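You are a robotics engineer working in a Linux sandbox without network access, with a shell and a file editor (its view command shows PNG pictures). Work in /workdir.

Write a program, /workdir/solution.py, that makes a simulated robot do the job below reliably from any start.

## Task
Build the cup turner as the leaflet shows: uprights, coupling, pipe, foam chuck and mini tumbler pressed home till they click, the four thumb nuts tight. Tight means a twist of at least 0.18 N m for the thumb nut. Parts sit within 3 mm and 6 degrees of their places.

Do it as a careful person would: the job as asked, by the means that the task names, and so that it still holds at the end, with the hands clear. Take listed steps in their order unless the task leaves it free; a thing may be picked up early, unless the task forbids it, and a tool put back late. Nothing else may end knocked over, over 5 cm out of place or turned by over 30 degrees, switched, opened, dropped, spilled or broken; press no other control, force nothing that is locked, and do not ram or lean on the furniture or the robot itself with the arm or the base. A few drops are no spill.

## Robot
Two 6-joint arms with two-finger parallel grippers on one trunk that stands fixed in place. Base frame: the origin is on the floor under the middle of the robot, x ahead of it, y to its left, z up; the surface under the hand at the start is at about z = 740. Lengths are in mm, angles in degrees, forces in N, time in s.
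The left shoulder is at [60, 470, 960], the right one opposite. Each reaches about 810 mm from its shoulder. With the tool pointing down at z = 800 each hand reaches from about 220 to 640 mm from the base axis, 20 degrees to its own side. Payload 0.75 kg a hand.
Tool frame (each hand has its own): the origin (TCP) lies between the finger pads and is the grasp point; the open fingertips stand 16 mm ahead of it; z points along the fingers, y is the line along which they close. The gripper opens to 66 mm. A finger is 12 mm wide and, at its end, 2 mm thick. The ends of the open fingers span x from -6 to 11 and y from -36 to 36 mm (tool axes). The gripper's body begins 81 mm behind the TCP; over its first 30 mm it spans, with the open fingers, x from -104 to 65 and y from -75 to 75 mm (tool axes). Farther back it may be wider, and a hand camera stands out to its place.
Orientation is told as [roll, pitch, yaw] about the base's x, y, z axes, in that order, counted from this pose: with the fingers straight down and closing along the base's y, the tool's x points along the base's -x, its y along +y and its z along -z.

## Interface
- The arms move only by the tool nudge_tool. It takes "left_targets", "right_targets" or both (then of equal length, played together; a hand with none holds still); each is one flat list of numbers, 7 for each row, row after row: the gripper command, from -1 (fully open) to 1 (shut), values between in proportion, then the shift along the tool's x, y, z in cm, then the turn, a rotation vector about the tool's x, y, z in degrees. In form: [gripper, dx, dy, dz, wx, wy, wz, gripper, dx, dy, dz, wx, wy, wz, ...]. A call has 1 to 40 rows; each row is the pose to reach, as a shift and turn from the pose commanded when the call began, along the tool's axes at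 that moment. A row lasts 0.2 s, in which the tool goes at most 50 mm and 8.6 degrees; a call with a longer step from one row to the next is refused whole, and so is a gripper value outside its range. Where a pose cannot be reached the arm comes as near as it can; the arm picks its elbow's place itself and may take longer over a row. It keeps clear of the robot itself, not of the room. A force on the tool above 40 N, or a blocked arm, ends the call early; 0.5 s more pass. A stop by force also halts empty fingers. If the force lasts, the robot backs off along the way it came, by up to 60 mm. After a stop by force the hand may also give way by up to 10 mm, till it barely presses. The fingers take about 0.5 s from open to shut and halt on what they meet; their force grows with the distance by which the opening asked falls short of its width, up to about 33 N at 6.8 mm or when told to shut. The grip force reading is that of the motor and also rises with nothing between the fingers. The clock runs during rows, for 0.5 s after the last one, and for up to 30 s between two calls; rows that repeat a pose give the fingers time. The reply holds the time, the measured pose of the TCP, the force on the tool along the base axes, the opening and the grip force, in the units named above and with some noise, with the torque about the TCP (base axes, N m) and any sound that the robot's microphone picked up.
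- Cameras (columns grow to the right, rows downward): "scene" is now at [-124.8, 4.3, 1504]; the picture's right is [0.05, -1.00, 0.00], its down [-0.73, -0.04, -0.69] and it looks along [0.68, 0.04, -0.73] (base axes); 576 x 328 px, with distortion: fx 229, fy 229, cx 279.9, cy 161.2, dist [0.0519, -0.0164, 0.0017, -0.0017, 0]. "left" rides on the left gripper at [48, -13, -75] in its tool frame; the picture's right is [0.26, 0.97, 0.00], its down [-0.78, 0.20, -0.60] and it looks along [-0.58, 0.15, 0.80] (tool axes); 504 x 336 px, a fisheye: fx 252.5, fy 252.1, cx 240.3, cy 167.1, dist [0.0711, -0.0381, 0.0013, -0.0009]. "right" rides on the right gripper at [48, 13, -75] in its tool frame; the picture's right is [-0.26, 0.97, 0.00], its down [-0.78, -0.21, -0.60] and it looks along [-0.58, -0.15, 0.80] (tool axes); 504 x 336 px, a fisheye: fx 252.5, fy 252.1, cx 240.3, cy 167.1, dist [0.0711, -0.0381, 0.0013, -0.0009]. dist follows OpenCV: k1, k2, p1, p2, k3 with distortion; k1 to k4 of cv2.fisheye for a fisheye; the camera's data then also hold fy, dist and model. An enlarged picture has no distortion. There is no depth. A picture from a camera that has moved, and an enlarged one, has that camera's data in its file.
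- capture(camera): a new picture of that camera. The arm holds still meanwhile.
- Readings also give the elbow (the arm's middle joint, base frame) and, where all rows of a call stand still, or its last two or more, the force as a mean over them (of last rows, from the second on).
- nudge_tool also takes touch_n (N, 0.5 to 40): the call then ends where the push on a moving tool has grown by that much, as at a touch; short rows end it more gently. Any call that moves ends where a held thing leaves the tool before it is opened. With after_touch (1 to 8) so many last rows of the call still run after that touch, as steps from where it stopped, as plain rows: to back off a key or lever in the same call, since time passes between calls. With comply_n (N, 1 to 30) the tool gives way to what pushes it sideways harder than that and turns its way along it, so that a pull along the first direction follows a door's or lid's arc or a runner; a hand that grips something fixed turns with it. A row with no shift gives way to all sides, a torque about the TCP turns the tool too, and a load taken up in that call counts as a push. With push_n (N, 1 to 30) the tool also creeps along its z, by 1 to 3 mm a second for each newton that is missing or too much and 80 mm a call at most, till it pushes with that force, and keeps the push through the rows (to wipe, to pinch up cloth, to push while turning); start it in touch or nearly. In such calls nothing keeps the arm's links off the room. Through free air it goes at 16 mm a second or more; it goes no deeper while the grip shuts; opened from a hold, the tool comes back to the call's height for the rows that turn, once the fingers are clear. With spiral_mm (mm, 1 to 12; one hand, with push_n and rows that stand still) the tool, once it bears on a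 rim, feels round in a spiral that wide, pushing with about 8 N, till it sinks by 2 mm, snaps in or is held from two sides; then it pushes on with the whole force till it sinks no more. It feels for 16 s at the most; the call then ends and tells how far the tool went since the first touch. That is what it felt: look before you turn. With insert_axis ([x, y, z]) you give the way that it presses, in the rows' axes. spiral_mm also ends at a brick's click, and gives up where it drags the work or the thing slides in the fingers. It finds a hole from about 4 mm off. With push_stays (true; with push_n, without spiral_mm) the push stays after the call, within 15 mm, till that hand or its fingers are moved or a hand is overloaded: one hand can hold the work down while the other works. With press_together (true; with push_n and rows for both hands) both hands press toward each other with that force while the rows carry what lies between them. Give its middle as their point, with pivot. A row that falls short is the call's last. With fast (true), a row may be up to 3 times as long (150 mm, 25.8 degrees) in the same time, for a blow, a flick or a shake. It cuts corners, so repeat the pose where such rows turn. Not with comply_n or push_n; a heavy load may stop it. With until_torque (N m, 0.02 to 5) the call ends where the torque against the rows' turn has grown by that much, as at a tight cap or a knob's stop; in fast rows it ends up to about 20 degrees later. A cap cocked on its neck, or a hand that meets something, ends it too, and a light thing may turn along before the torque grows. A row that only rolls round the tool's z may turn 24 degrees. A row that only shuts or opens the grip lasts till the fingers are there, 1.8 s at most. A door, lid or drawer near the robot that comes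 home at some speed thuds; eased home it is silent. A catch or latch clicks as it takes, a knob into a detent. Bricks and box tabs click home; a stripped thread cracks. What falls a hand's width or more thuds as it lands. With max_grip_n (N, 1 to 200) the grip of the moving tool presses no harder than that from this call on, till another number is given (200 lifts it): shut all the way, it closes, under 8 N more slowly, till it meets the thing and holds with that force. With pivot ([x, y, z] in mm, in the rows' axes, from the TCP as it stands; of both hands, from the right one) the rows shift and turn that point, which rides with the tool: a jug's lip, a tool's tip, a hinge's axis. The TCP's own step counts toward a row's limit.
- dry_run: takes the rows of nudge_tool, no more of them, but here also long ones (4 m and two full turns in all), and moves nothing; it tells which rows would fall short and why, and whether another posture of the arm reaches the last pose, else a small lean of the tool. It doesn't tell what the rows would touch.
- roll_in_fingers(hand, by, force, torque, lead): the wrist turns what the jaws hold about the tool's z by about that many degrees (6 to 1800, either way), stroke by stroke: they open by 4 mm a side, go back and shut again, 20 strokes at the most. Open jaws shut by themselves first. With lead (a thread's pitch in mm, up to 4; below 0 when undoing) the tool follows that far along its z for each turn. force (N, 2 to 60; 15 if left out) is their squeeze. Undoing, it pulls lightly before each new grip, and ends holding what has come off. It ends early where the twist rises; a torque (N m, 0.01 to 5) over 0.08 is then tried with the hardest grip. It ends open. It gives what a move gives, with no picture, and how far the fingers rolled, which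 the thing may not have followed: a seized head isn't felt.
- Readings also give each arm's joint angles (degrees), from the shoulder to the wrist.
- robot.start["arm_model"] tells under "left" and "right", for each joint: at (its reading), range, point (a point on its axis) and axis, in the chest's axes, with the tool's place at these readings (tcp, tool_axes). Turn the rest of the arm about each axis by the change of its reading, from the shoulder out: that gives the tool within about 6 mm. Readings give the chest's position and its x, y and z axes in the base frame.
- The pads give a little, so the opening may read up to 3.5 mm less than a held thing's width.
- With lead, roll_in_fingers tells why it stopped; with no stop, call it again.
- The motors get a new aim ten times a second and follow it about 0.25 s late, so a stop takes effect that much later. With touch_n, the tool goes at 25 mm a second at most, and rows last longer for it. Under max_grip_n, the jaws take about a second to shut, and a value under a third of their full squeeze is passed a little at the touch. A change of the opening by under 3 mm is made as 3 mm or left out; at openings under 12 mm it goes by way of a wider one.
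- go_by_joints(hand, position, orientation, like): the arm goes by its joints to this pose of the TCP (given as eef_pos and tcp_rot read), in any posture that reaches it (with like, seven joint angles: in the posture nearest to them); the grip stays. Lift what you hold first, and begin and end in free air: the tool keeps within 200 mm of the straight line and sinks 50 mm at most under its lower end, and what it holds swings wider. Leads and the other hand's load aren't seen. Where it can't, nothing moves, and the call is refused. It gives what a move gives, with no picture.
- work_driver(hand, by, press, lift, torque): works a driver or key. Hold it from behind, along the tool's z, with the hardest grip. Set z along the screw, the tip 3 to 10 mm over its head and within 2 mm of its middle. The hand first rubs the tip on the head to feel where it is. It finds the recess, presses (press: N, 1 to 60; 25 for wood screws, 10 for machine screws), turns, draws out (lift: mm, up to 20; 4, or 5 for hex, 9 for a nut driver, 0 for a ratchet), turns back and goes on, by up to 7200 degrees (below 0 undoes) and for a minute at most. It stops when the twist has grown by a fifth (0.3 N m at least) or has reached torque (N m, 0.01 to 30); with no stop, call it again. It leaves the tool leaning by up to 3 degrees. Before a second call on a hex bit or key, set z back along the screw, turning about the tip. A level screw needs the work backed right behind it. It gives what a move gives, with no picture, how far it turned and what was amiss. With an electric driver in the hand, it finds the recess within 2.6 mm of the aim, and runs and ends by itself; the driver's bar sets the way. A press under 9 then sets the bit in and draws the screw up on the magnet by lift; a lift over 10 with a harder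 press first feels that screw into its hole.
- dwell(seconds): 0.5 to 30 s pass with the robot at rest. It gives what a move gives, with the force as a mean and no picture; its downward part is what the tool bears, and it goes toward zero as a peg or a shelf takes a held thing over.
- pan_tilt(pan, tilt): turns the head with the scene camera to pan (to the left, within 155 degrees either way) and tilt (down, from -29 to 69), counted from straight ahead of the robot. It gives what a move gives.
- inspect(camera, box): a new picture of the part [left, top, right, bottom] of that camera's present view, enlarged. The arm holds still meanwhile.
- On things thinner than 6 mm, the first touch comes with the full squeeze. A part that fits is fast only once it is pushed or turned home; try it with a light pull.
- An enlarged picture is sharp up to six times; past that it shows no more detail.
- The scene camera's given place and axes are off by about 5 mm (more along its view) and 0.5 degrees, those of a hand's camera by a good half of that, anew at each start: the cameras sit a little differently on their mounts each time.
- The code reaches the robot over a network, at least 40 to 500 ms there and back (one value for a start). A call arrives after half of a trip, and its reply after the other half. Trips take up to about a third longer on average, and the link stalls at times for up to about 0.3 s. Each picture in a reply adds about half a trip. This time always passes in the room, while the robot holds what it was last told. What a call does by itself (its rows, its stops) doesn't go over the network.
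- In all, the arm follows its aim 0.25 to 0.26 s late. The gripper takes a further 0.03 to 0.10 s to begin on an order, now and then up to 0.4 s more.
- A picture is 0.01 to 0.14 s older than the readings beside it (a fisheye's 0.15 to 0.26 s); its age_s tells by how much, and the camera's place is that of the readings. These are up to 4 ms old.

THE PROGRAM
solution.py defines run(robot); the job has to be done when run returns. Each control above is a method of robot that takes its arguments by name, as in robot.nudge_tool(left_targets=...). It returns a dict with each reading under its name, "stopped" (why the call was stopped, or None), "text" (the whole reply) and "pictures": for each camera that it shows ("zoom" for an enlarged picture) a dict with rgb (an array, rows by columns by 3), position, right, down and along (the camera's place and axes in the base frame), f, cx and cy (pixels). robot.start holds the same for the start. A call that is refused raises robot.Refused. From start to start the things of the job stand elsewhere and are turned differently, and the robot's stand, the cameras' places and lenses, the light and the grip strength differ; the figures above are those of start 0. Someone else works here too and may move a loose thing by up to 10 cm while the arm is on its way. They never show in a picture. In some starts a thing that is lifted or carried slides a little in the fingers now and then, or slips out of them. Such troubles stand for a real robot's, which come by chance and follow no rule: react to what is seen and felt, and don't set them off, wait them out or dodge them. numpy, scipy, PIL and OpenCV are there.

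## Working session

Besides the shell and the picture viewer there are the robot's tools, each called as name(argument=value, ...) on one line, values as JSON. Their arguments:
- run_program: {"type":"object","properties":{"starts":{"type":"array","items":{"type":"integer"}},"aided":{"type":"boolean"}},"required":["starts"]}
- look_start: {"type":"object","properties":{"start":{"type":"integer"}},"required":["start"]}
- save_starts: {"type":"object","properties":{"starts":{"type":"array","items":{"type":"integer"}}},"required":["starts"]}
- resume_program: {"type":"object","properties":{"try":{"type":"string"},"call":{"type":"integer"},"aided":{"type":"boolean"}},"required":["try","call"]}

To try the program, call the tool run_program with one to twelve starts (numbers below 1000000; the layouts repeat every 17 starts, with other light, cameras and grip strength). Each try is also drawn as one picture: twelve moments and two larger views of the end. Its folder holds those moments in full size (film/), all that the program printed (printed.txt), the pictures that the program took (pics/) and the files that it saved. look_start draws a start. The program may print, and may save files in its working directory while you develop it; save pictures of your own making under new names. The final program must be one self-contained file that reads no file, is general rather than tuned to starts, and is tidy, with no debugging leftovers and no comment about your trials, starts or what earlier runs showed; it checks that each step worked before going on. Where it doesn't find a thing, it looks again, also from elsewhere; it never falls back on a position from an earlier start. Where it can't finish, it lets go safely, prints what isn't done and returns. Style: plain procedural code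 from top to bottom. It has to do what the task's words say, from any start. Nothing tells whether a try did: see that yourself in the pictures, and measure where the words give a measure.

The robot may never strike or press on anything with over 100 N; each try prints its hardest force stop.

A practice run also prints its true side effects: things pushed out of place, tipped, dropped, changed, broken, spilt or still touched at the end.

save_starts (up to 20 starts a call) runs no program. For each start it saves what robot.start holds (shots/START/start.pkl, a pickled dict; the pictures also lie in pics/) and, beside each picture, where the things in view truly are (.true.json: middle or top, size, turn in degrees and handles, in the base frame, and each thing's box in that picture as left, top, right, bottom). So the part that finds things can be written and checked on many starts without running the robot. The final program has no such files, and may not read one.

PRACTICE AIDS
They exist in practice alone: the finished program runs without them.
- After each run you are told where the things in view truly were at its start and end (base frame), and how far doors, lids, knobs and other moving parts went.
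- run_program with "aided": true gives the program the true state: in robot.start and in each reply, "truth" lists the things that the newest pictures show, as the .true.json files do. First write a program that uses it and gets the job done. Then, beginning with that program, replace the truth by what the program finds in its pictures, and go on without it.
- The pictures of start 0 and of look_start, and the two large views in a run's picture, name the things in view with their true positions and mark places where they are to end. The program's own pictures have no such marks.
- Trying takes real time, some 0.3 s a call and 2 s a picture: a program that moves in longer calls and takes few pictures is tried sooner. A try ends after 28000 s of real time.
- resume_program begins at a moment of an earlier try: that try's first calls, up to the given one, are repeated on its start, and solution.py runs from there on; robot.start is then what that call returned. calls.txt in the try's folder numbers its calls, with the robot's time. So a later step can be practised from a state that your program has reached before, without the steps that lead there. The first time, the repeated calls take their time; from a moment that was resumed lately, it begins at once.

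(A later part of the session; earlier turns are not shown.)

```bash
cd /workdir; ls; wc -l src/*.py dev.py solution.py; cat solution.py; cat dev.py
```

```text
__pycache__
build.sh
core.py
core0.py
dev.py
lib0.py
pics
runs
shots
solution.py
src
start0
tools
  100 src/a_head.py
  148 src/b_solids.py
  120 src/c_parts.py
  137 src/d_vision.py
  155 src/e_arms.py
  141 src/f_paths.py
  164 src/g_look.py
  129 src/h_survey.py
   42 dev.py
   12 solution.py
 1148 total
import sys; sys.path.insert(0,'/workdir')
import dev; from dev import log,np
def run(robot):
    S=dev.load(); dev.watch(S); robot=Spy=dev.Spy(robot)
    S.wake(robot); S.survey_table(); log('front',S.world['front'],S.world['table shade'].round(2).tolist())
    si,mis=S.calibrate()
    for s,m in zip(si,mis[40:].reshape(-1,6)): log(s['camera'],s['kind'],m)
    for h in S.HANDS: log(h,S.arms[h]['offsets'].round(2).tolist(),S.arms[h]['friction'].round(2).tolist())
    log('table',S.world['table'])
    S.survey_parts()
    for t in S.world['things']: log(t['kind'],S.middle_of(t),S.heading(t['pose']).round(1),t['pose'][2,:3].round(2).tolist())
    dev.save(S,'survey')
"""development helpers: logging of pictures and fits"""
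import os; os.environ['OMP_NUM_THREADS']=os.environ['OPENBLAS_NUM_THREADS']='1'
import sys,time,pickle,importlib.util,shutil; sys.path[:0]=['/workdir/tools']
import numpy as np,cv2,viz
cv2.setNumThreads(1); np.set_printoptions(suppress=True,linewidth=170,precision=1)
def load():
    shutil.copy('/workdir/core.py','core_used.py')
    sp=importlib.util.spec_from_file_location('core','core_used.py'); S=importlib.util.module_from_spec(sp); sp.loader.exec_module(S); return S
LOG=open('log.txt','w',buffering=1); T0=time.time(); st=dict(calls=0,t=0,n=0,truth={},last=None)
def log(*a): print(f"[{st['calls']} {st['t']:.0f}s]",*a,file=LOG)
class Spy:
    def __init__(s,r): s.r=r; s.start=r.start; s.Refused=r.Refused
    def __getattr__(s,n):
        def f(**k):
            r=getattr(s.r,n)(**k); st['calls']+=1; st['t']=r.get('t',st['t']) or st['t']
            if 'truth' in r and n in('capture','inspect'): st['truth']=r['truth']
            if n not in('capture','inspect'):
                st['last']=r
                extra=[l for l in r['text'].split('\n') if l and not l.startswith(('t:','left_','right_','chest','head'))]
                if extra or r['stopped']: log('  >>',n,r['stopped'],extra)
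            return r
        return f
def show(S,view,items,label):
    st['n']+=1; os.makedirs('ov',exist_ok=True)
    cv2.imwrite(f"ov/{st['n']:03d}.jpg",viz.overlay(S,view,items,1,f"{st['n']} {label}"),[1,92])
def name(S,m): return next((k for k,v in S.MODELS.items() if v is m),'group')
def watch(S,keep=False):
    fn,se=S.fit_near,S.search
    def dump(view,**k):
        if keep: pickle.dump(dict(pic=dict(rgb=view['raw'],f=view['f'],cx=view['centre'][0],cy=view['centre'][1]),camera=view['camera'],name=view['name'],**k),open(f"ov/{st['n']:03d}.pkl",'wb'))
    pr=S.prepare; S.prepare=lambda p,c:dict(pr(p,c),raw=p['rgb'])
    def fit_near(view,m,T,d,cov):
        f=fn(view,m,T,d,cov); l=f"{name(S,m)} {view['name']} sc {f['score']:.2f} su {f['surprise']:.0f} n{f['count']}"; e=S.step_between(T,f['pose'],m['middle'])
        show(S,view,[(m,f['pose'],cov)],l+f"\n{e}"); log(f"  #{st['n']}",l,e); dump(view,kind=name(S,m),T=T,doubt=d,fit=f,covers=[(name(S,c),P,fr) for c,P,fr in cov],arms={h:(S.tool_pose(h),S.arms[h]['opening']) for h in S.HANDS}); return f
    def search(view,th,*a):
        t=time.process_time(); f=se(view,th,*a); m=S.MODELS[th['kind']]; l=f"search {th['kind']} {view['name']} sc {f['score']:.2f} su {f['surprise']:.0f}"
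        show(S,view,[(m,f['pose'])] if 'pose' in f else [],l); log(f"  #{st['n']}",l,*( (S.apply(f['pose'],m['middle']),'up',f['pose'][2,:3].round(2).tolist()) if 'pose' in f else ()),'%.1fs'%(time.process_time()-t)); return f
    S.fit_near,S.search=fit_near,search
def save(S,tag):
    w={k:v for k,v in S.world.items() if k!='robot'}; pickle.dump((w,S.arms,st['calls']),open(f'state_{tag}.pkl','wb')); log('SAVED',tag,'real %.0f cpu %.0f'%(time.time()-T0,time.process_time()))
def restore(S,robot,fn):
    w,a,st['calls']=pickle.load(open(fn,'rb')); S.world.update(w,robot=robot); S.arms.update(a)
```

```bash
cd /workdir; cat src/a_head.py src/b_solids.py src/c_parts.py
```

```text
"""Builds the cup turner in the order of its leaflet.

Lengths are in mm and angles in degrees. A pose is a 4 x 4 matrix; most helpers also take stacks of poses.
Every part has a solid model, whose edges are fitted to enlarged pictures to tell where the part is.
"""
import itertools

import cv2
import numpy as np
from scipy.optimize import least_squares
from scipy.spatial import ConvexHull
from scipy.spatial.transform import Rotation

X, Y, Z = np.eye(3)
HANDS = ("left", "right")

world = {}      # the robot, the table, the cameras' data and the list of things
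arms = {}       # for each hand: its calibration, its last command and reading, and what it holds


class Setback(Exception):
    """A step did not go as planned."""


# ---------------------------------------------------------------- poses

def norm(v):
    return np.linalg.norm(v, axis=-1)


def unit(v):
    return v / (norm(v)[..., None] + 1e-12)


def pose(rotation=np.eye(3), position=(0, 0, 0)):
    T = np.zeros(np.broadcast_shapes(np.shape(rotation)[:-2], np.shape(position)[:-1]) + (4, 4))
    T[..., :3, :3], T[..., :3, 3], T[..., 3, 3] = rotation, position, 1
    return T


def shift(*offset):
    return pose(position=offset[0] if len(offset) == 1 else offset)


def spin(axis, degrees):
    """The rotation matrices for one angle or many."""
    return Rotation.from_rotvec(np.multiply.outer(degrees, unit(np.asarray(axis, float))), degrees=True).as_matrix()


def turn(axis, degrees, centre=(0, 0, 0)):
    R = spin(axis, degrees)
    return pose(R, centre - R @ centre)


def inverse(T):
    return np.linalg.inv(T)


def apply(T, points):
    points = np.asarray(points, float)
    if points.ndim == 1:
        return T[..., :3, :3] @ points + T[..., :3, 3]
    return points @ np.swapaxes(T[..., :3, :3], -1, -2) + T[..., None, :3, 3]


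def from_vector(v):
    """The pose of a shift v[:3] and a rotation vector v[3:]."""
    return pose(Rotation.from_rotvec(v[..., 3:], degrees=True).as_matrix(), v[..., :3])


def to_vector(T):
    return np.concatenate([T[..., :3, 3], Rotation.from_matrix(T[..., :3, :3]).as_rotvec(degrees=True)], -1)


def moved(T, pivot, step):
    """Pose T after a shift step[:3] and a turn step[3:] about the pivot."""
    return shift(pivot) @ from_vector(step) @ shift(-pivot) @ T


def step_between(A, B, point):
    """The step that takes pose A to pose B, counted at a point of the moving frame."""
    return np.r_[apply(B, point) - apply(A, point), to_vector(B @ inverse(A))[3:]]


def angle_between(a, b):
    return np.degrees(np.arccos(np.clip((unit(a) * unit(b)).sum(-1), -1, 1)))


def aligning(a, b, centre=(0, 0, 0)):
    """The shortest turn about centre that takes direction a to direction b."""
    axis = np.cross(a, b)
    return turn(axis if norm(axis) > 1e-6 else np.cross(a, Y if abs(a[1]) < 0.9 else X), angle_between(a, b), centre)


def heading(T):
    return np.degrees(np.arctan2(T[..., 1, 0], T[..., 0, 0]))


def wrapped(degrees):
    return (degrees + 180) % 360 - 180

# ---------------------------------------------------------------- solid models

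CELL = 0.2
AXES = {"x": [1, 2, 0], "y": [2, 0, 1], "z": [0, 1, 2]}


def distance_field(outline):
    corner = outline.min(0) - 10
    size = np.ceil((outline.max(0) + 10 - corner) / CELL).astype(int)
    inside = np.zeros(size[::-1], np.uint8)
    cv2.fillPoly(inside, [np.round((outline - corner) / CELL * 16).astype(np.int32)], 1, shift=4)
    field = cv2.distanceTransform(1 - inside, cv2.DIST_L2, 5) - cv2.distanceTransform(inside, cv2.DIST_L2, 5)
    return corner, (field + inside) * CELL


def prism(axis, outline, low, high, cut=False):
    """An outline drawn across an axis (y-z for x, z-x for y, x-y for z), reaching from low to high along it."""
    outline = np.array(outline, float)
    rings = np.stack([np.c_[outline, np.full(len(outline), float(h))] for h in (low, high)])
    return dict(order=AXES[axis], centre=None, span=(low, high), field=distance_field(outline), rings=rings, cut=cut)


def lathe(axis, profile, centre=(0, 0), cut=False):
    """A body of revolution; its profile lists (place along the axis, radius)."""
    profile = np.array(profile, float)
    rings = np.stack([np.c_[arc(centre, r, 0, 352.5, 48), np.full(48, h)] for h, r in profile])
    outline = np.r_[profile, profile[::-1] * [1, -1]]
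    return dict(order=AXES[axis], centre=np.array(centre, float), field=distance_field(outline), rings=rings, cut=cut)


def wedge(near, far):
    """A convex body between two matching rings of corners."""
    rings = np.array([near, far], float)
    return dict(order=AXES["z"], planes=ConvexHull(rings.reshape(-1, 3)).equations, rings=rings, cut=False)


def box(x, y, z, cut=False):
    return prism("z", [(x[0], y[0]), (x[1], y[0]), (x[1], y[1]), (x[0], y[1])], *z, cut)


def rod(axis, radius, low, high, centre=(0, 0), cut=False):
    return lathe(axis, [(low, radius), (high, radius)], centre, cut)


def arc(centre, radius, first, last, count=17):
    a = np.radians(np.linspace(first, last, count))
    return np.c_[np.cos(a), np.sin(a)] * radius + centre


def rounded(half_x, half_y, radius):
    signs = [(1, 1), (-1, 1), (-1, -1), (1, -1)]
    return np.vstack([arc(np.multiply(s, (half_x - radius, half_y - radius)), radius, 90 * k, 90 * k + 90, 7)
                      for k, s in enumerate(signs)])


def piece_distance(piece, points):
    if "planes" in piece:
        return (points @ piece["planes"][:, :3].T + piece["planes"][:, 3]).max(-1)
    a, b, c = (points[..., k] for k in piece["order"])
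    if piece["centre"] is not None:
        a, b = c, np.hypot(a - piece["centre"][0], b - piece["centre"][1])
    corner, field = piece["field"]
    a, b = (a - corner[0]) / CELL, (b - corner[1]) / CELL
    i, j = np.clip(a, 0, field.shape[1] - 1), np.clip(b, 0, field.shape[0] - 1)
    d = field[(j + 0.5).astype(int), (i + 0.5).astype(int)] + CELL * np.hypot(a - i, b - j)
    if piece["centre"] is not None:
        return d
    beyond = np.maximum(piece["span"][0] - c, c - piece["span"][1])
    return np.where(np.minimum(d, beyond) > 0, np.hypot(d, beyond), np.maximum(d, beyond))


def distance(model, points):
    """Signed distance of points, given in the model's frame, from its surface."""
    total = np.full(points.shape[:-1], 1e3)
    for piece in model["pieces"]:
        d = piece_distance(piece, points)
        total = np.maximum(total, -d) if piece["cut"] else np.minimum(total, d)
    return total


def piece_edges(piece, step):
    """Points along the edges of a piece's mesh: place, direction and the normals of the two faces that meet there."""
    ring = piece["rings"][..., np.argsort(piece["order"])]
    onward = np.roll(ring, -1, 1)
    faces = unit(np.cross(onward[1:] - ring[:-1], ring[1:] - onward[:-1]))
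    cap = unit(np.cross(ring[0], onward[0]).sum(0)) * np.ones_like(ring[:1])
    capped = np.r_[cap, -faces, -cap]
    lines = [(ring, onward, capped[:-1], capped[1:]), (ring[:-1], ring[1:], faces, np.roll(faces, 1, 1))]
    first, last, left, right = (np.concatenate([line[k].reshape(-1, 3) for line in lines]) for k in range(4))
    length = norm(last - first)
    ends = np.cumsum(length)
    places = np.arange(step / 2, ends[-1], step)
    k = np.searchsorted(ends, places)
    points = last[k] + (first - last)[k] * ((ends[k] - places) / length[k])[:, None]
    return points, unit(last - first)[k], left[k], right[k]


def with_bounds(model, points):
    low, high = points.min(0), points.max(0)
    return dict(model, low=low, high=high, middle=(low + high) / 2, radius=norm(high - low) / 2,
                corners=np.array(list(itertools.product(*zip(low, high)))))


def solid(pieces, step=1.0, shown=lambda points: True):
    """A model made of pieces that are added or cut away in turn; shown picks the edges that pictures show well."""
    edges = [piece_edges(piece, step) for piece in pieces]
    points, along, left, right = (np.concatenate(column) for column in zip(*edges))
    circle = arc((0, 0), 0.7, 11.25, 348.75, 16)
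    around = points[:, None] + circle[:, :1] * left[:, None] + circle[:, 1:] * np.cross(along, left)[:, None]
    filled = (distance(dict(pieces=pieces), around) < 0).mean(1)
    sharp = (left * right).sum(1) < 0.85
    square = (left * right).sum(1) < 0.3
    cut = np.concatenate([np.full(len(e[0]), piece["cut"]) for e, piece in zip(edges, pieces)])
    real = (filled > 0.05) & (filled < 0.95) & ~(square & (np.abs(filled - 0.5) < 0.1)) & (sharp | ~cut)
    k = real & shown(points)
    return with_bounds(dict(pieces=pieces, points=points[k], along=along[k], left=left[k], right=right[k], sharp=sharp[k],
                            length=np.full(k.sum(), step), hull=points[real][ConvexHull(points[real]).vertices]), points[real])


def group(members):
    """One model for several (model, pose) that move together."""
    model = dict(members=members)
    for key in ("points", "hull"):
        model[key] = np.concatenate([apply(T, m[key]) for m, T in members])
    for key in ("along", "left", "right"):
        model[key] = np.concatenate([m[key] @ T[:3, :3].T for m, T in members])
    for key in ("sharp", "length"):
        model[key] = np.concatenate([m[key] for m, _ in members])
    return with_bounds(model, model["hull"])


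def hidden_by(model, place, points, eye, fringe=-0.3):
    """Which points a model at a place hides from the eye; a fringe widens it."""
    if "members" in model:
        return np.any([hidden_by(m, place @ T, points, eye, fringe) for m, T in model["members"]], 0)
    points, eye = apply(inverse(place), points), apply(inverse(place), eye)
    way = eye - points
    way[np.abs(way) < 1e-6] = 1e-6
    a, b = (model["low"] - 1 - points) / way, (model["high"] + 1 - points) / way
    enter = np.maximum(np.minimum(a, b).max(1), 0.8 / norm(way))
    leave = np.minimum(np.maximum(a, b).min(1), 1)
    hidden = leave > enter
    if hidden.any():
        shares = enter[hidden, None] + (leave - enter)[hidden, None] * np.linspace(0, 1, 30) ** 1.5
        samples = points[hidden, None] + shares[..., None] * way[hidden, None]
        hidden[hidden] = distance(model, samples).min(1) < fringe
    return hidden


# ---------------------------------------------------------------- the parts

BASE_TOP, AXIS_HEIGHT, TENON, STUD_Y = 21.5, 74.0, 20.5, 40.0
MOTOR_X, PIPE_X, PAN_X, PEG_X, PEG_Y = -125.0, -8.0, 85.0, -65.5, 48.0
SIDES = (1, -1)


def off_the_ground(points):
    return points[:, 2] > 0.5


def base_model():
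    pieces = [box((-160, 160), (-65, 65), (0, BASE_TOP))]
    pieces += [box((x - half, x + half), (-30.35, 30.35), (0, BASE_TOP), True) for x, half in ((MOTOR_X, 16.4), (PIPE_X, 10.4))]
    for s in SIDES:
        pieces += [rod("z", 4.4, 4, BASE_TOP, (PEG_X, s * PEG_Y), True),
                   box(sorted((PAN_X + s * 56.8, PAN_X + s * 61.8)), (-21.6, 21.6), (BASE_TOP, 26)),
                   box((PAN_X - 39.6, PAN_X + 39.6), sorted((s * 30, s * 35)), (BASE_TOP, 26))]
    return solid(pieces, 1.5, off_the_ground)


def upright_model(half, groove, height, pocket=None):
    side = np.array([(28, -TENON), (30, 2 - TENON), (30, 0), (50, 0), (50, AXIS_HEIGHT)])
    pieces = [prism("x", np.r_[side, arc((0, AXIS_HEIGHT), groove, 0, -180), side[::-1] * [-1, 1]], -half, half)]
    if pocket:
        mouth = [(-pocket, AXIS_HEIGHT + 3), (pocket, AXIS_HEIGHT + 3)]
        pieces.append(prism("x", np.r_[arc((0, AXIS_HEIGHT), pocket, 0, -180), mouth], -11.7, 11.7, True))
    top = height - TENON
    return solid(pieces + [lathe("z", [(AXIS_HEIGHT, 3), (top - 1, 3), (top, 2.2)], (0, s * STUD_Y)) for s in SIDES])


def clamp_model(half, height, groove):
    outline = np.r_[[(50, 0), (50, height), (-50, height), (-50, 0)], arc((0, 0), groove, 180, 0)]
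    return solid([prism("x", outline, -half, half)] + [rod("z", 3.75, 0, height, (0, s * STUD_Y), True) for s in SIDES])


def nut_model():
    star = arc((0, 0), 1, 0, 355, 72) * (14.25 + 1.25 * np.cos(np.radians(30 * np.arange(72))))[:, None]
    return solid([prism("z", star, 7.6, 16), rod("z", 8, 0, 7.6), rod("z", 3.15, 0, 16, cut=True)], 0.5)


def round_model(profile, bore=None, step=1.0):
    """A part that is round about z; a bore (radius, depth) opens at z = 0."""
    return solid([lathe("z", profile)] + ([rod("z", bore[0], 0, bore[1], cut=True)] if bore else []), step)


def tray_model(holders):
    pieces = [prism("z", rounded(115, 150, 2), 0, 9)]
    pieces += [box((x - a, x + a), (y - b, y + b), (9, height)) for x, y, a, b, height in holders]
    return solid(pieces, 3, lambda points: (points[:, 2] > 8) & (np.abs(points[:, :2] / [113, 148]).max(1) > 1))


MODELS = {
    "leaflet": solid([prism("y", [(0, 0), (262, 152), (0, 250)], -212, 212)], 4, lambda points: points[:, 0] < 0.6 * points[:, 2] + 2),
    "base": base_model(),
    "cord peg": round_model([(0, 3), (1, 4), (69, 4), (70, 3)]),
    "drip pan": solid([prism("z", rounded(55, 28, 5), 0, 18), prism("z", rounded(53, 26, 3), 2, 18, True)]),
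    "motor upright": upright_model(16, 14.1, 149, 25.7),
    "pipe upright": upright_model(10, 11.2, 135),
    "motor": round_model([(0, 23.4), (1.6, 25), (20.4, 25), (22, 23.4), (22, 4.9), (29, 4.9), (29, 3.45), (41, 3.45), (42, 2.5)]),
    "motor clamp": clamp_model(16, 36, 25.5),
    "pipe clamp": clamp_model(10, 22, 11.2),
    "washer": round_model([(0, 8.2), (3, 8.2)], (3.85, 3), 0.4),
    "thumb nut": nut_model(),
    "coupling": round_model([(0, 9), (20, 9), (20, 7.55), (30, 7.55), (32, 6.3)], (4.2, 14), 0.5),
    "pipe": round_model([(0, 13.3), (19.5, 13.3), (19.5, 10.7), (185, 10.7), (186, 9.7)], (8, 186), 1.5),
    "foam chuck": round_model([(0, 22), (38, 22), (44, 18.6)], (12, 36)),
    "tumbler": round_model([(0, 26), (77, 26), (80, 23)], (23, 76)),
    "left tray": tray_model([(x, 89, 3, 30, 23) for x in (-100, -60, -22, 6)] + [(69, 89, 10, 30, 25), (64, -31, 8, 13, 27)]),
    "right tray": tray_model([(74, -50, 34, 13, 21)] + [(x, -120, 6, 6, 14) for x in (-81, -27, 27, 81)]),
}

# How many turns about its z leave a part as it was.
ROUND = 24
SYMMETRY = {"left tray": 2, "right tray": 2, "drip pan": 2, "motor upright": 2, "pipe upright": 2, "motor clamp": 2, "pipe clamp": 2,
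            "thumb nut": 6, **dict.fromkeys(("cord peg", "motor", "washer", "coupling", "pipe", "foam chuck", "tumbler"), ROUND)}

# The ways a part can lie: which of its directions is up.
UPRIGHT, INVERTED, ON_FACE, ON_EDGE = (0, 0, 1), (0, 0, -1), (1, 0, 0), (0, 1, 0)
RESTS = {
    **dict.fromkeys(("leaflet", "base", "left tray", "right tray", "washer"), [UPRIGHT]),
    **dict.fromkeys(("motor upright", "pipe upright"), [UPRIGHT, ON_FACE, ON_EDGE]),
    **dict.fromkeys(("motor clamp", "pipe clamp"), [UPRIGHT, INVERTED, ON_FACE, ON_EDGE]),
    **dict.fromkeys(("coupling", "foam chuck", "tumbler"), [ON_FACE, UPRIGHT, INVERTED]),
    "drip pan": [UPRIGHT, INVERTED, ON_EDGE, ON_FACE], "cord peg": [ON_FACE], "pipe": [(1, 0, 0.015)],
    "motor": [ON_FACE, UPRIGHT, (0.69, 0, -0.72)], "thumb nut": [UPRIGHT, INVERTED, ON_EDGE, (0, 0.81, 0.59)],
}

LYING = turn(Y, 90)

# Where the parts are kept, in their tray's frame.
TRAYS = {
    "left tray": [("motor upright", shift(-80, 89, 9 + TENON)), ("pipe upright", shift(-8, 89, 9 + TENON)),
                  ("motor", shift(48, 89, 37) @ LYING), ("coupling", shift(52, -31, 30) @ LYING),
                  ("motor clamp", shift(-80, -31, 9)), ("pipe clamp", shift(-8, -31, 9))]
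                 + [("washer", shift(x, -123, 19)) for x in (-81, -27, 27, 81)],
    "right tray": [("drip pan", shift(-50, -50, 9)), ("foam chuck", shift(-95, 38, 35) @ LYING),
                   ("tumbler", shift(7, 38, 39) @ LYING), ("pipe", shift(-96, 116, 32) @ LYING)]
                  + [("cord peg", shift(x, -50, 11)) for x in (56, 92)]
                  + [("thumb nut", shift(x, -120, 14)) for x in (-81, -27, 27, 81)],
}

FINGER_X, FINGER_TIP = 3.0, 16.0


def finger_section(side, back):
    """The corners of a shut finger's cross-section, some way back from its tip."""
    inner, outer = (4.73 + 0.36 * back, 0.1 + 0.099 * back), (4.73 + 0.208 * back, 2.5 + 0.421 * back)
    corners = [(FINGER_X + s * half, side * y, FINGER_TIP - back) for s, (half, y) in ((-1, inner), (1, inner), (1, outer), (-1, outer))]
    return corners[::-side]


FINGERS = [solid([wedge(finger_section(s, 0), finger_section(s, 60)), box((-25, 31), sorted((6 * s, 32 * s)), (-75, -42))],
                 0.5, lambda points: points[:, 2] > -25) for s in SIDES]


def fingers(opening):
    return group([(model, shift(0, s * opening / 2, 0)) for model, s in zip(FINGERS, SIDES)])
```

```bash
cd /workdir; cat src/d_vision.py src/e_arms.py
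```

```text
# ---------------------------------------------------------------- fitting models to pictures

def camera_pose(picture):
    axes = np.array([picture["right"], picture["down"], picture["along"]], float).T
    return pose(Rotation.from_matrix(axes).as_matrix(), picture["position"])


def prepare(picture, camera):
    """A view: an enlarged picture with its slopes and thinned edges. The soft rims of shadows are played down."""
    smooth = cv2.GaussianBlur(picture["rgb"].astype(np.float32), (0, 0), 1.1)
    level = smooth - 0.8 * cv2.GaussianBlur(smooth, (0, 0), 3.0)
    scale = 1 / (8 * np.sqrt(120 * (cv2.blur(cv2.blur(smooth.mean(2), (21, 21)), (21, 21)) + 20)))[..., None]
    gx, gy = cv2.Sobel(level, -1, 1, 0) * scale, cv2.Sobel(level, -1, 0, 1) * scale
    xx, xy, yy = (cv2.GaussianBlur((a * b).sum(2), (0, 0), 0.7) for a, b in ((gx, gx), (gx, gy), (gy, gy)))
    strength = np.sqrt(np.hypot(xx - yy, 2 * xy))
    grain = max(float(np.median(np.sqrt(xx + yy))), 0.0015)
    twice = np.arctan2(2 * xy, xx - yy)
    u, v = np.meshgrid(np.arange(level.shape[1], dtype=np.float32), np.arange(level.shape[0], dtype=np.float32))
    du, dv = np.cos(twice / 2), np.sin(twice / 2)
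    ridge = np.all([strength >= cv2.remap(strength, u + s * du, v + s * dv, cv2.INTER_LINEAR) for s in SIDES], 0)
    weight = ridge * strength ** 2 / (strength ** 2 + (3 * grain) ** 2)
    return dict(rgb=smooth, f=picture["f"], centre=np.array([picture["cx"], picture["cy"]]), camera=camera,
                size=np.array(level.shape[1::-1]), slopes=(gx, gy), grain=grain, blurred={},
                edges=np.dstack([weight * np.cos(twice), weight * np.sin(twice)]).astype(np.float32))


def project(view, points):
    local = apply(inverse(view["camera"]), points)
    return local[..., :2] / np.maximum(local[..., 2:], 1) * view["f"] + view["centre"]


def in_picture(view, pixels):
    return np.all((pixels > 3) & (pixels < view["size"] - 4), -1)


def sample(image, pixels):
    pixels = pixels.astype(np.float32)
    return cv2.remap(image, pixels[..., 0], pixels[..., 1], cv2.INTER_LINEAR, borderMode=cv2.BORDER_REPLICATE)


def visible_edges(view, model, T, covers=(), limit=800):
    """Indices of the model's edge points that show when it has pose T; covers are (model, pose, fringe)."""
    eye = view["camera"][:3, 3]
    way = apply(inverse(T), eye) - model["points"]
    outline = (way * model["left"]).sum(1) * (way * model["right"]).sum(1) < 0
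    k = np.flatnonzero(model["sharp"] | outline)
    k = k[in_picture(view, project(view, apply(T, model["points"][k])))]
    k = k[np.linspace(0, len(k) - 1, min(len(k), limit)).astype(int)]
    for cover, place, fringe in [*covers, (model, T, -0.3)]:
        k = k[~hidden_by(cover, place, apply(T, model["points"][k]), eye, fringe)]
    return k


def edge_normals(view, model, T, k):
    """Edge points, their pixels, the edges' normals there and the share of the picture's edges that each stands for."""
    points = apply(T, model["points"][k])
    pixels = project(view, points)
    along = project(view, points + model["along"][k] @ T[:3, :3].T) - pixels
    length = norm(along) * model["length"][k]
    return points, pixels, unit(along)[:, ::-1] * [1, -1], length / length.sum()


def nearest_edges(view, pixels, normals, spread):
    """For each pixel, how far along its normal the likeliest edge of the picture lies, and how clear that is."""
    steps = np.arange(-np.ceil(2.5 * spread) - 1, np.ceil(2.5 * spread) + 1.1)
    line = pixels[:, None] + steps[:, None] * normals[:, None]
    gx, gy = (sum(sample(g, line + side * normals[:, None, ::-1] * [1, -1]) for side in (-2, 0, 2)) / 3 for g in view["slopes"])
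    nx, ny = normals.T[:, :, None, None].astype(np.float32)
    across, lengthwise = norm(gx * nx + gy * ny), norm(gx * ny - gy * nx)
    before, here, after = across[:, :-2], across[:, 1:-1], across[:, 2:]
    place = steps[1:-1] + np.clip(0.5 * (before - after) / np.minimum(before + after - 2 * here, -1e-9), -0.5, 0.5)
    strength = np.maximum(here - 2 * lengthwise[:, 1:-1], 0) * (here >= before) * (here > after)
    appeal = np.sqrt(strength) * np.exp(-0.5 * (place / spread) ** 2)
    best = np.arange(len(pixels)), appeal.argmax(1)
    return place[best], strength[best] ** 2 / (strength[best] ** 2 + (2.5 * view["grain"]) ** 2)


def pixel_rates(view, points, normals, pivot):
    """How far edge points move along their normals in the picture for each component of a step."""
    local = apply(inverse(view["camera"]), points)
    depth = local[:, 2:]
    rate = np.c_[normals, -(normals * local[:, :2]).sum(1, keepdims=True) / depth] * view["f"] / depth
    rate = rate @ view["camera"][:3, :3].T
    return np.c_[rate, np.radians(np.cross(points - pivot, rate))]


def doubt_of(shifts, turns, axes=np.eye(4)):
    """The covariance of a step, from its spreads along and about a frame's axes."""
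    R = np.kron(np.eye(2), axes[:3, :3])
    return R @ np.diag(np.r_[np.ones(3) * shifts, np.ones(3) * turns] ** 2) @ R.T


def refine(view, model, guess, doubt, start=None, covers=(), spreads=(5, 3, 2, 1.3, 1, 1)):
    """Fits the model's edges. doubt is the covariance of a step from the guess, about the model's middle."""
    T = guess if start is None else start
    prior = np.linalg.inv(doubt)
    for n, spread in enumerate(spreads):
        if n % 3 == 0:
            k = visible_edges(view, model, T, covers)
        if len(k) < 12:
            return dict(pose=guess, score=0.0, doubt=doubt, surprise=0.0, count=0)
        points, pixels, normals, share = edge_normals(view, model, T, k)
        gap, clarity = nearest_edges(view, pixels, normals, spread)
        middle = apply(T, model["middle"])
        rates = pixel_rates(view, points, normals, middle)
        so_far, step = step_between(guess, T, model["middle"]), np.zeros(6)
        for _ in range(3):
            weight = 60 * share * clarity / (1 + ((gap - rates @ step) / (0.6 * spread)) ** 2) ** 2 / (0.6 * spread) ** 2
            evidence = rates.T @ (rates * weight[:, None])
            step = np.linalg.solve(evidence + prior, rates.T @ (weight * gap) - prior @ so_far)
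        T = moved(T, middle, step)
    agreement = clarity * np.exp(-0.5 * ((gap - rates @ step) / 0.9) ** 2)
    return dict(pose=T, score=float(share @ agreement), doubt=np.linalg.inv(evidence + prior), count=len(k),
                surprise=float((so_far + step) @ prior @ (so_far + step)))


def best_shifts(view, model, T, reach, covers=(), count=2, blur=2.0):
    """Scores and poses near T, shifted across the line of sight by up to reach mm, at which the edges agree best."""
    k = visible_edges(view, model, T, covers, 220)
    if len(k) < 12:
        return []
    _, pixels, normals, share = edge_normals(view, model, T, k)
    if blur not in view["blurred"]:
        view["blurred"][blur] = cv2.GaussianBlur(view["edges"], (0, 0), blur)[::2, ::2] * blur * 2.5
    per_mm = view["f"] / apply(inverse(view["camera"]) @ T, model["middle"])[2]
    half = int(np.clip(reach * per_mm / 2, 1, 70)) + 1
    field = np.pad(view["blurred"][blur], ((half, half), (half, half), (0, 0)))
    windows = np.lib.stride_tricks.sliding_window_view(field, (2 * half + 1, 2 * half + 1), (0, 1))
    u, v = np.round(pixels / 2).astype(int).T
    twice = np.c_[normals[:, 0] ** 2 - normals[:, 1] ** 2, 2 * normals[:, 0] * normals[:, 1]]
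    score = np.tensordot((twice * share[:, None]).astype(np.float32), windows[v, u], 2)
    rows, columns = np.nonzero(score >= cv2.dilate(score, np.ones((5, 5), np.uint8)))
    best = np.argsort(-score[rows, columns])[:count]
    return [(score[row, column], shift(view["camera"][:3, :2] @ [column - half, row - half] * 2 / per_mm) @ T)
            for row, column in zip(rows[best], columns[best])]


# ---------------------------------------------------------------- the arms

SHOULDERS = {"left": np.array([60.0, 470, 960]), "right": np.array([60.0, -470, 960])}
UPPER_ARM, FOREARM, HAND = np.array([60.0, 0, 300]), 300.0, 199.8
JOINT_LOW, JOINT_HIGH = np.array([-130, -80, 24, -140, 16, -164]), np.array([130, 63, 165, 140, 119, 164])
FLANGE, DOWN = spin(Y, 90), np.diag([-1.0, 1, -1])


def arm_poses(hand, q):
    """The tool's pose, the elbow and the wrist for one set of joint angles or many."""
    R = spin(Z, q[..., 0]) @ spin(Y, q[..., 1])
    elbow = SHOULDERS[hand] + R @ UPPER_ARM
    R = R @ spin(Y, q[..., 2] - 90)
    wrist = elbow + FOREARM * R[..., 0]
    R = R @ spin(X, q[..., 3]) @ spin(Y, q[..., 4]) @ spin(X, q[..., 5]) @ FLANGE
    return pose(R, wrist + HAND * R[..., 2]), elbow, wrist


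def joints_for(hand, T):
    """Joint angles for one tool pose or many; beyond reach the arm is stretched toward it."""
    x, y, z = (T[..., :3, 3] - HAND * T[..., :3, 2] - SHOULDERS[hand]).T
    out, upper = np.hypot(x, y), norm(UPPER_ARM)
    span = np.hypot(out, z)
    rise = np.arctan2(z, out) + np.arccos(np.clip((upper ** 2 + span ** 2 - FOREARM ** 2) / (2 * upper * span), -1, 1))
    waist = np.degrees(np.arctan2(y, x))
    shoulder = np.degrees(np.arctan2(UPPER_ARM[2], UPPER_ARM[0]) - rise)
    dip = np.degrees(np.arctan2(upper * np.sin(rise) - z, out - upper * np.cos(rise)))
    M = spin(Y, -dip) @ spin(Z, -waist) @ T[..., :3, :3] @ FLANGE.T
    wrist = np.degrees([np.arctan2(M[..., 1, 0], -M[..., 2, 0]), np.arccos(np.clip(M[..., 0, 0], -1, 1)),
                        np.arctan2(M[..., 0, 1], M[..., 0, 2])])
    return np.stack([waist, shoulder, dip - shoulder + 90, *wrist], -1)


def joint_room(q):
    """Degrees left to the nearest joint limit."""
    return np.minimum(q - JOINT_LOW, JOINT_HIGH - q).min(-1)


def friction_band(hand, q):
    """A joint comes to rest in a band beside its aim: the band's middle and half its width."""
    T, elbow, wrist = arm_poses(hand, q)
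    lever = 0.83 * elbow + 1.02 * wrist + 0.4 * T[..., :3, 3] - 2.25 * SHOULDERS[hand]
    load = 9.81e-3 * (lever * spin(Z, q[..., 0])[..., 0]).sum(-1)[..., None] * np.eye(6)[1]
    return [0, 0.23, 0.34, 0, 0, 0] + 0.142 * load, arms[hand]["friction"] + 0.099 * load


def read_pose(reply, hand):
    return pose(Rotation.from_euler("xyz", reply[hand + "_tcp_rot"], degrees=True).as_matrix() @ DOWN, reply[hand + "_eef_pos"])


def joints(hand):
    """The true joint angles: the readings and their calibrated offsets."""
    return arms[hand]["read"] + arms[hand]["offsets"]


def tool_pose(hand):
    return arm_poses(hand, joints(hand))[0]


def take_readings(reply):
    for hand, arm in arms.items():
        arm.update(read=joints_for(hand, read_pose(reply, hand)), opening=reply[hand + "_gripper_width"],
                   force=np.array(reply.get(hand + "_mean force", reply[hand + "_force"])))
        if arm["held"]:
            arm["held"]["pose"] = tool_pose(hand) @ arm["held"]["in hand"]
    return reply


def forget_aim(hand):
    """After the robot has moved by itself, its aim is taken to lie in the middle of the friction band."""
    arms[hand].update(aim=arms[hand]["read"] - friction_band(hand, joints(hand))[0], trust=0.0)


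def send(aims, **options):
    """Runs rows of joint aims for one hand or both. The last aim of the shorter list is held."""
    count = max(len(rows) for rows in aims.values())
    aims = {hand: np.vstack([arms[hand]["aim"], rows] + [rows[-1]] * (count - len(rows))) for hand, rows in aims.items()}
    tools = [arm_poses(hand, rows)[0] for hand, rows in aims.items()]
    steps = np.array([to_vector(inverse(T[:-1]) @ T[1:]) for T in tools])
    splits = np.maximum(norm(steps[..., :3]) / 47, norm(steps[..., 3:]) / 8.2).max(0).astype(int) + 1
    places = np.concatenate([k + np.arange(1, n + 1) / n for k, n in enumerate(splits)])
    for chunk in np.array_split(places, np.ceil(len(places) / 40)):
        targets = {}
        for hand, rows in aims.items():
            q = np.array([np.interp(chunk, np.arange(count + 1), column) for column in rows.T]).T
            v = to_vector(inverse(arm_poses(hand, arms[hand]["aim"])[0]) @ arm_poses(hand, q)[0])
            targets[hand + "_targets"] = np.c_[np.full(len(q), arms[hand]["grip"]), v[:, :3] / 10, v[:, 3:]].ravel().tolist()
            arms[hand]["aim"] = q[-1]
        reply = take_readings(world["robot"].nudge_tool(**targets, **options))
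        if reply["stopped"]:
            for hand in aims:
                forget_aim(hand)
            raise Setback(f"the move was stopped: {reply['stopped']}")
    return reply


def paced(hand, path, speed):
    """Rows along a path of joint angles, at up to speed mm/s and gentle at both ends."""
    T = arm_poses(hand, path)[0]
    steps = to_vector(inverse(T[:-1]) @ T[1:])
    turns = np.maximum(norm(steps[:, 3:]), 0.7 * np.abs(np.diff(path, axis=0)).max(1))
    rows = np.r_[0, np.cumsum(np.maximum(norm(steps[:, :3]) / (0.2 * speed), turns / min(7.5, speed / 12)) + 1e-6)]
    weights = np.r_[0.5, np.ones(int(rows[-1])), 0.5] if rows[-1] > 0.5 else np.ones(1)
    return np.array([np.interp(np.cumsum(weights) / weights.sum() * rows[-1], rows, column) for column in path.T]).T


def aims_for(hand, rows):
    """Aims that lead each joint through its friction to the wanted angles."""
    steps = np.diff(np.vstack([joints(hand), rows]), axis=0)
    way = np.sign(steps) * (np.abs(steps) > 0.035 / len(rows))
    middle, half = friction_band(hand, rows)
    return rows - arms[hand]["offsets"] - middle + way * half, way[-1]


def follow(hand, path, speed):
    """Moves through free air along a path of joint angles, and learns from where the joints end."""
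    arm, rows = arms[hand], paced(hand, path, speed)
    aims, way = aims_for(hand, rows)
    resting = rows[-1] - arm["offsets"] - friction_band(hand, rows[-1])[0]
    send({hand: np.vstack([aims, aims[-1], resting])})
    miss = joints(hand) - rows[-1]
    arm["aim"] = arm["aim"] + miss * (1 - 0.7 * arm["trust"])
    arm["friction"] = np.clip(arm["friction"] - 0.12 * arm["trust"] * way * np.clip(miss, -0.3, 0.3), 0.03, 0.8)
    arm["trust"] = min(arm["trust"] + 0.5, 1)


def straight_line(hand, start, end):
    step = step_between(start, end, np.zeros(3))
    shares = np.linspace(0, 1, int(max(norm(step[:3]) / 8, norm(step[3:]) / 3)) + 2)
    return joints_for(hand, moved(start, start[:3, 3], shares[:, None] * step))


def glide(hand, target, speed=100):
    path = straight_line(hand, tool_pose(hand), target)
    if joint_room(path).min() < min(-7, joint_room(path[0]) - 1) or np.abs(np.diff(path, axis=0)).max() > 25:
        raise Setback("the arm can't go there in a straight line")
    follow(hand, path, speed)


def settle(hand, target, tolerance=0.6, point=np.zeros(3), way=-Z):
    """Goes to a pose and corrects till a point of the tool is within the tolerance, or three times that along a way."""
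    for _ in range(9):
        glide(hand, target, 60)
        miss = step_between(target, tool_pose(hand), point)
        if norm(miss[:3] - 2 / 3 * (miss[:3] @ way) * way) < tolerance and norm(miss[3:]) < 1:
            return
        tolerance *= 1.08


def set_opening(hand, opening, **options):
    """Opens the fingers to a width; 0 shuts them with their whole force."""
    arms[hand]["grip"] = float(np.clip(1 - opening / 33, -1, 1))
    send({hand: [arms[hand]["aim"]] * 2}, **options)
```

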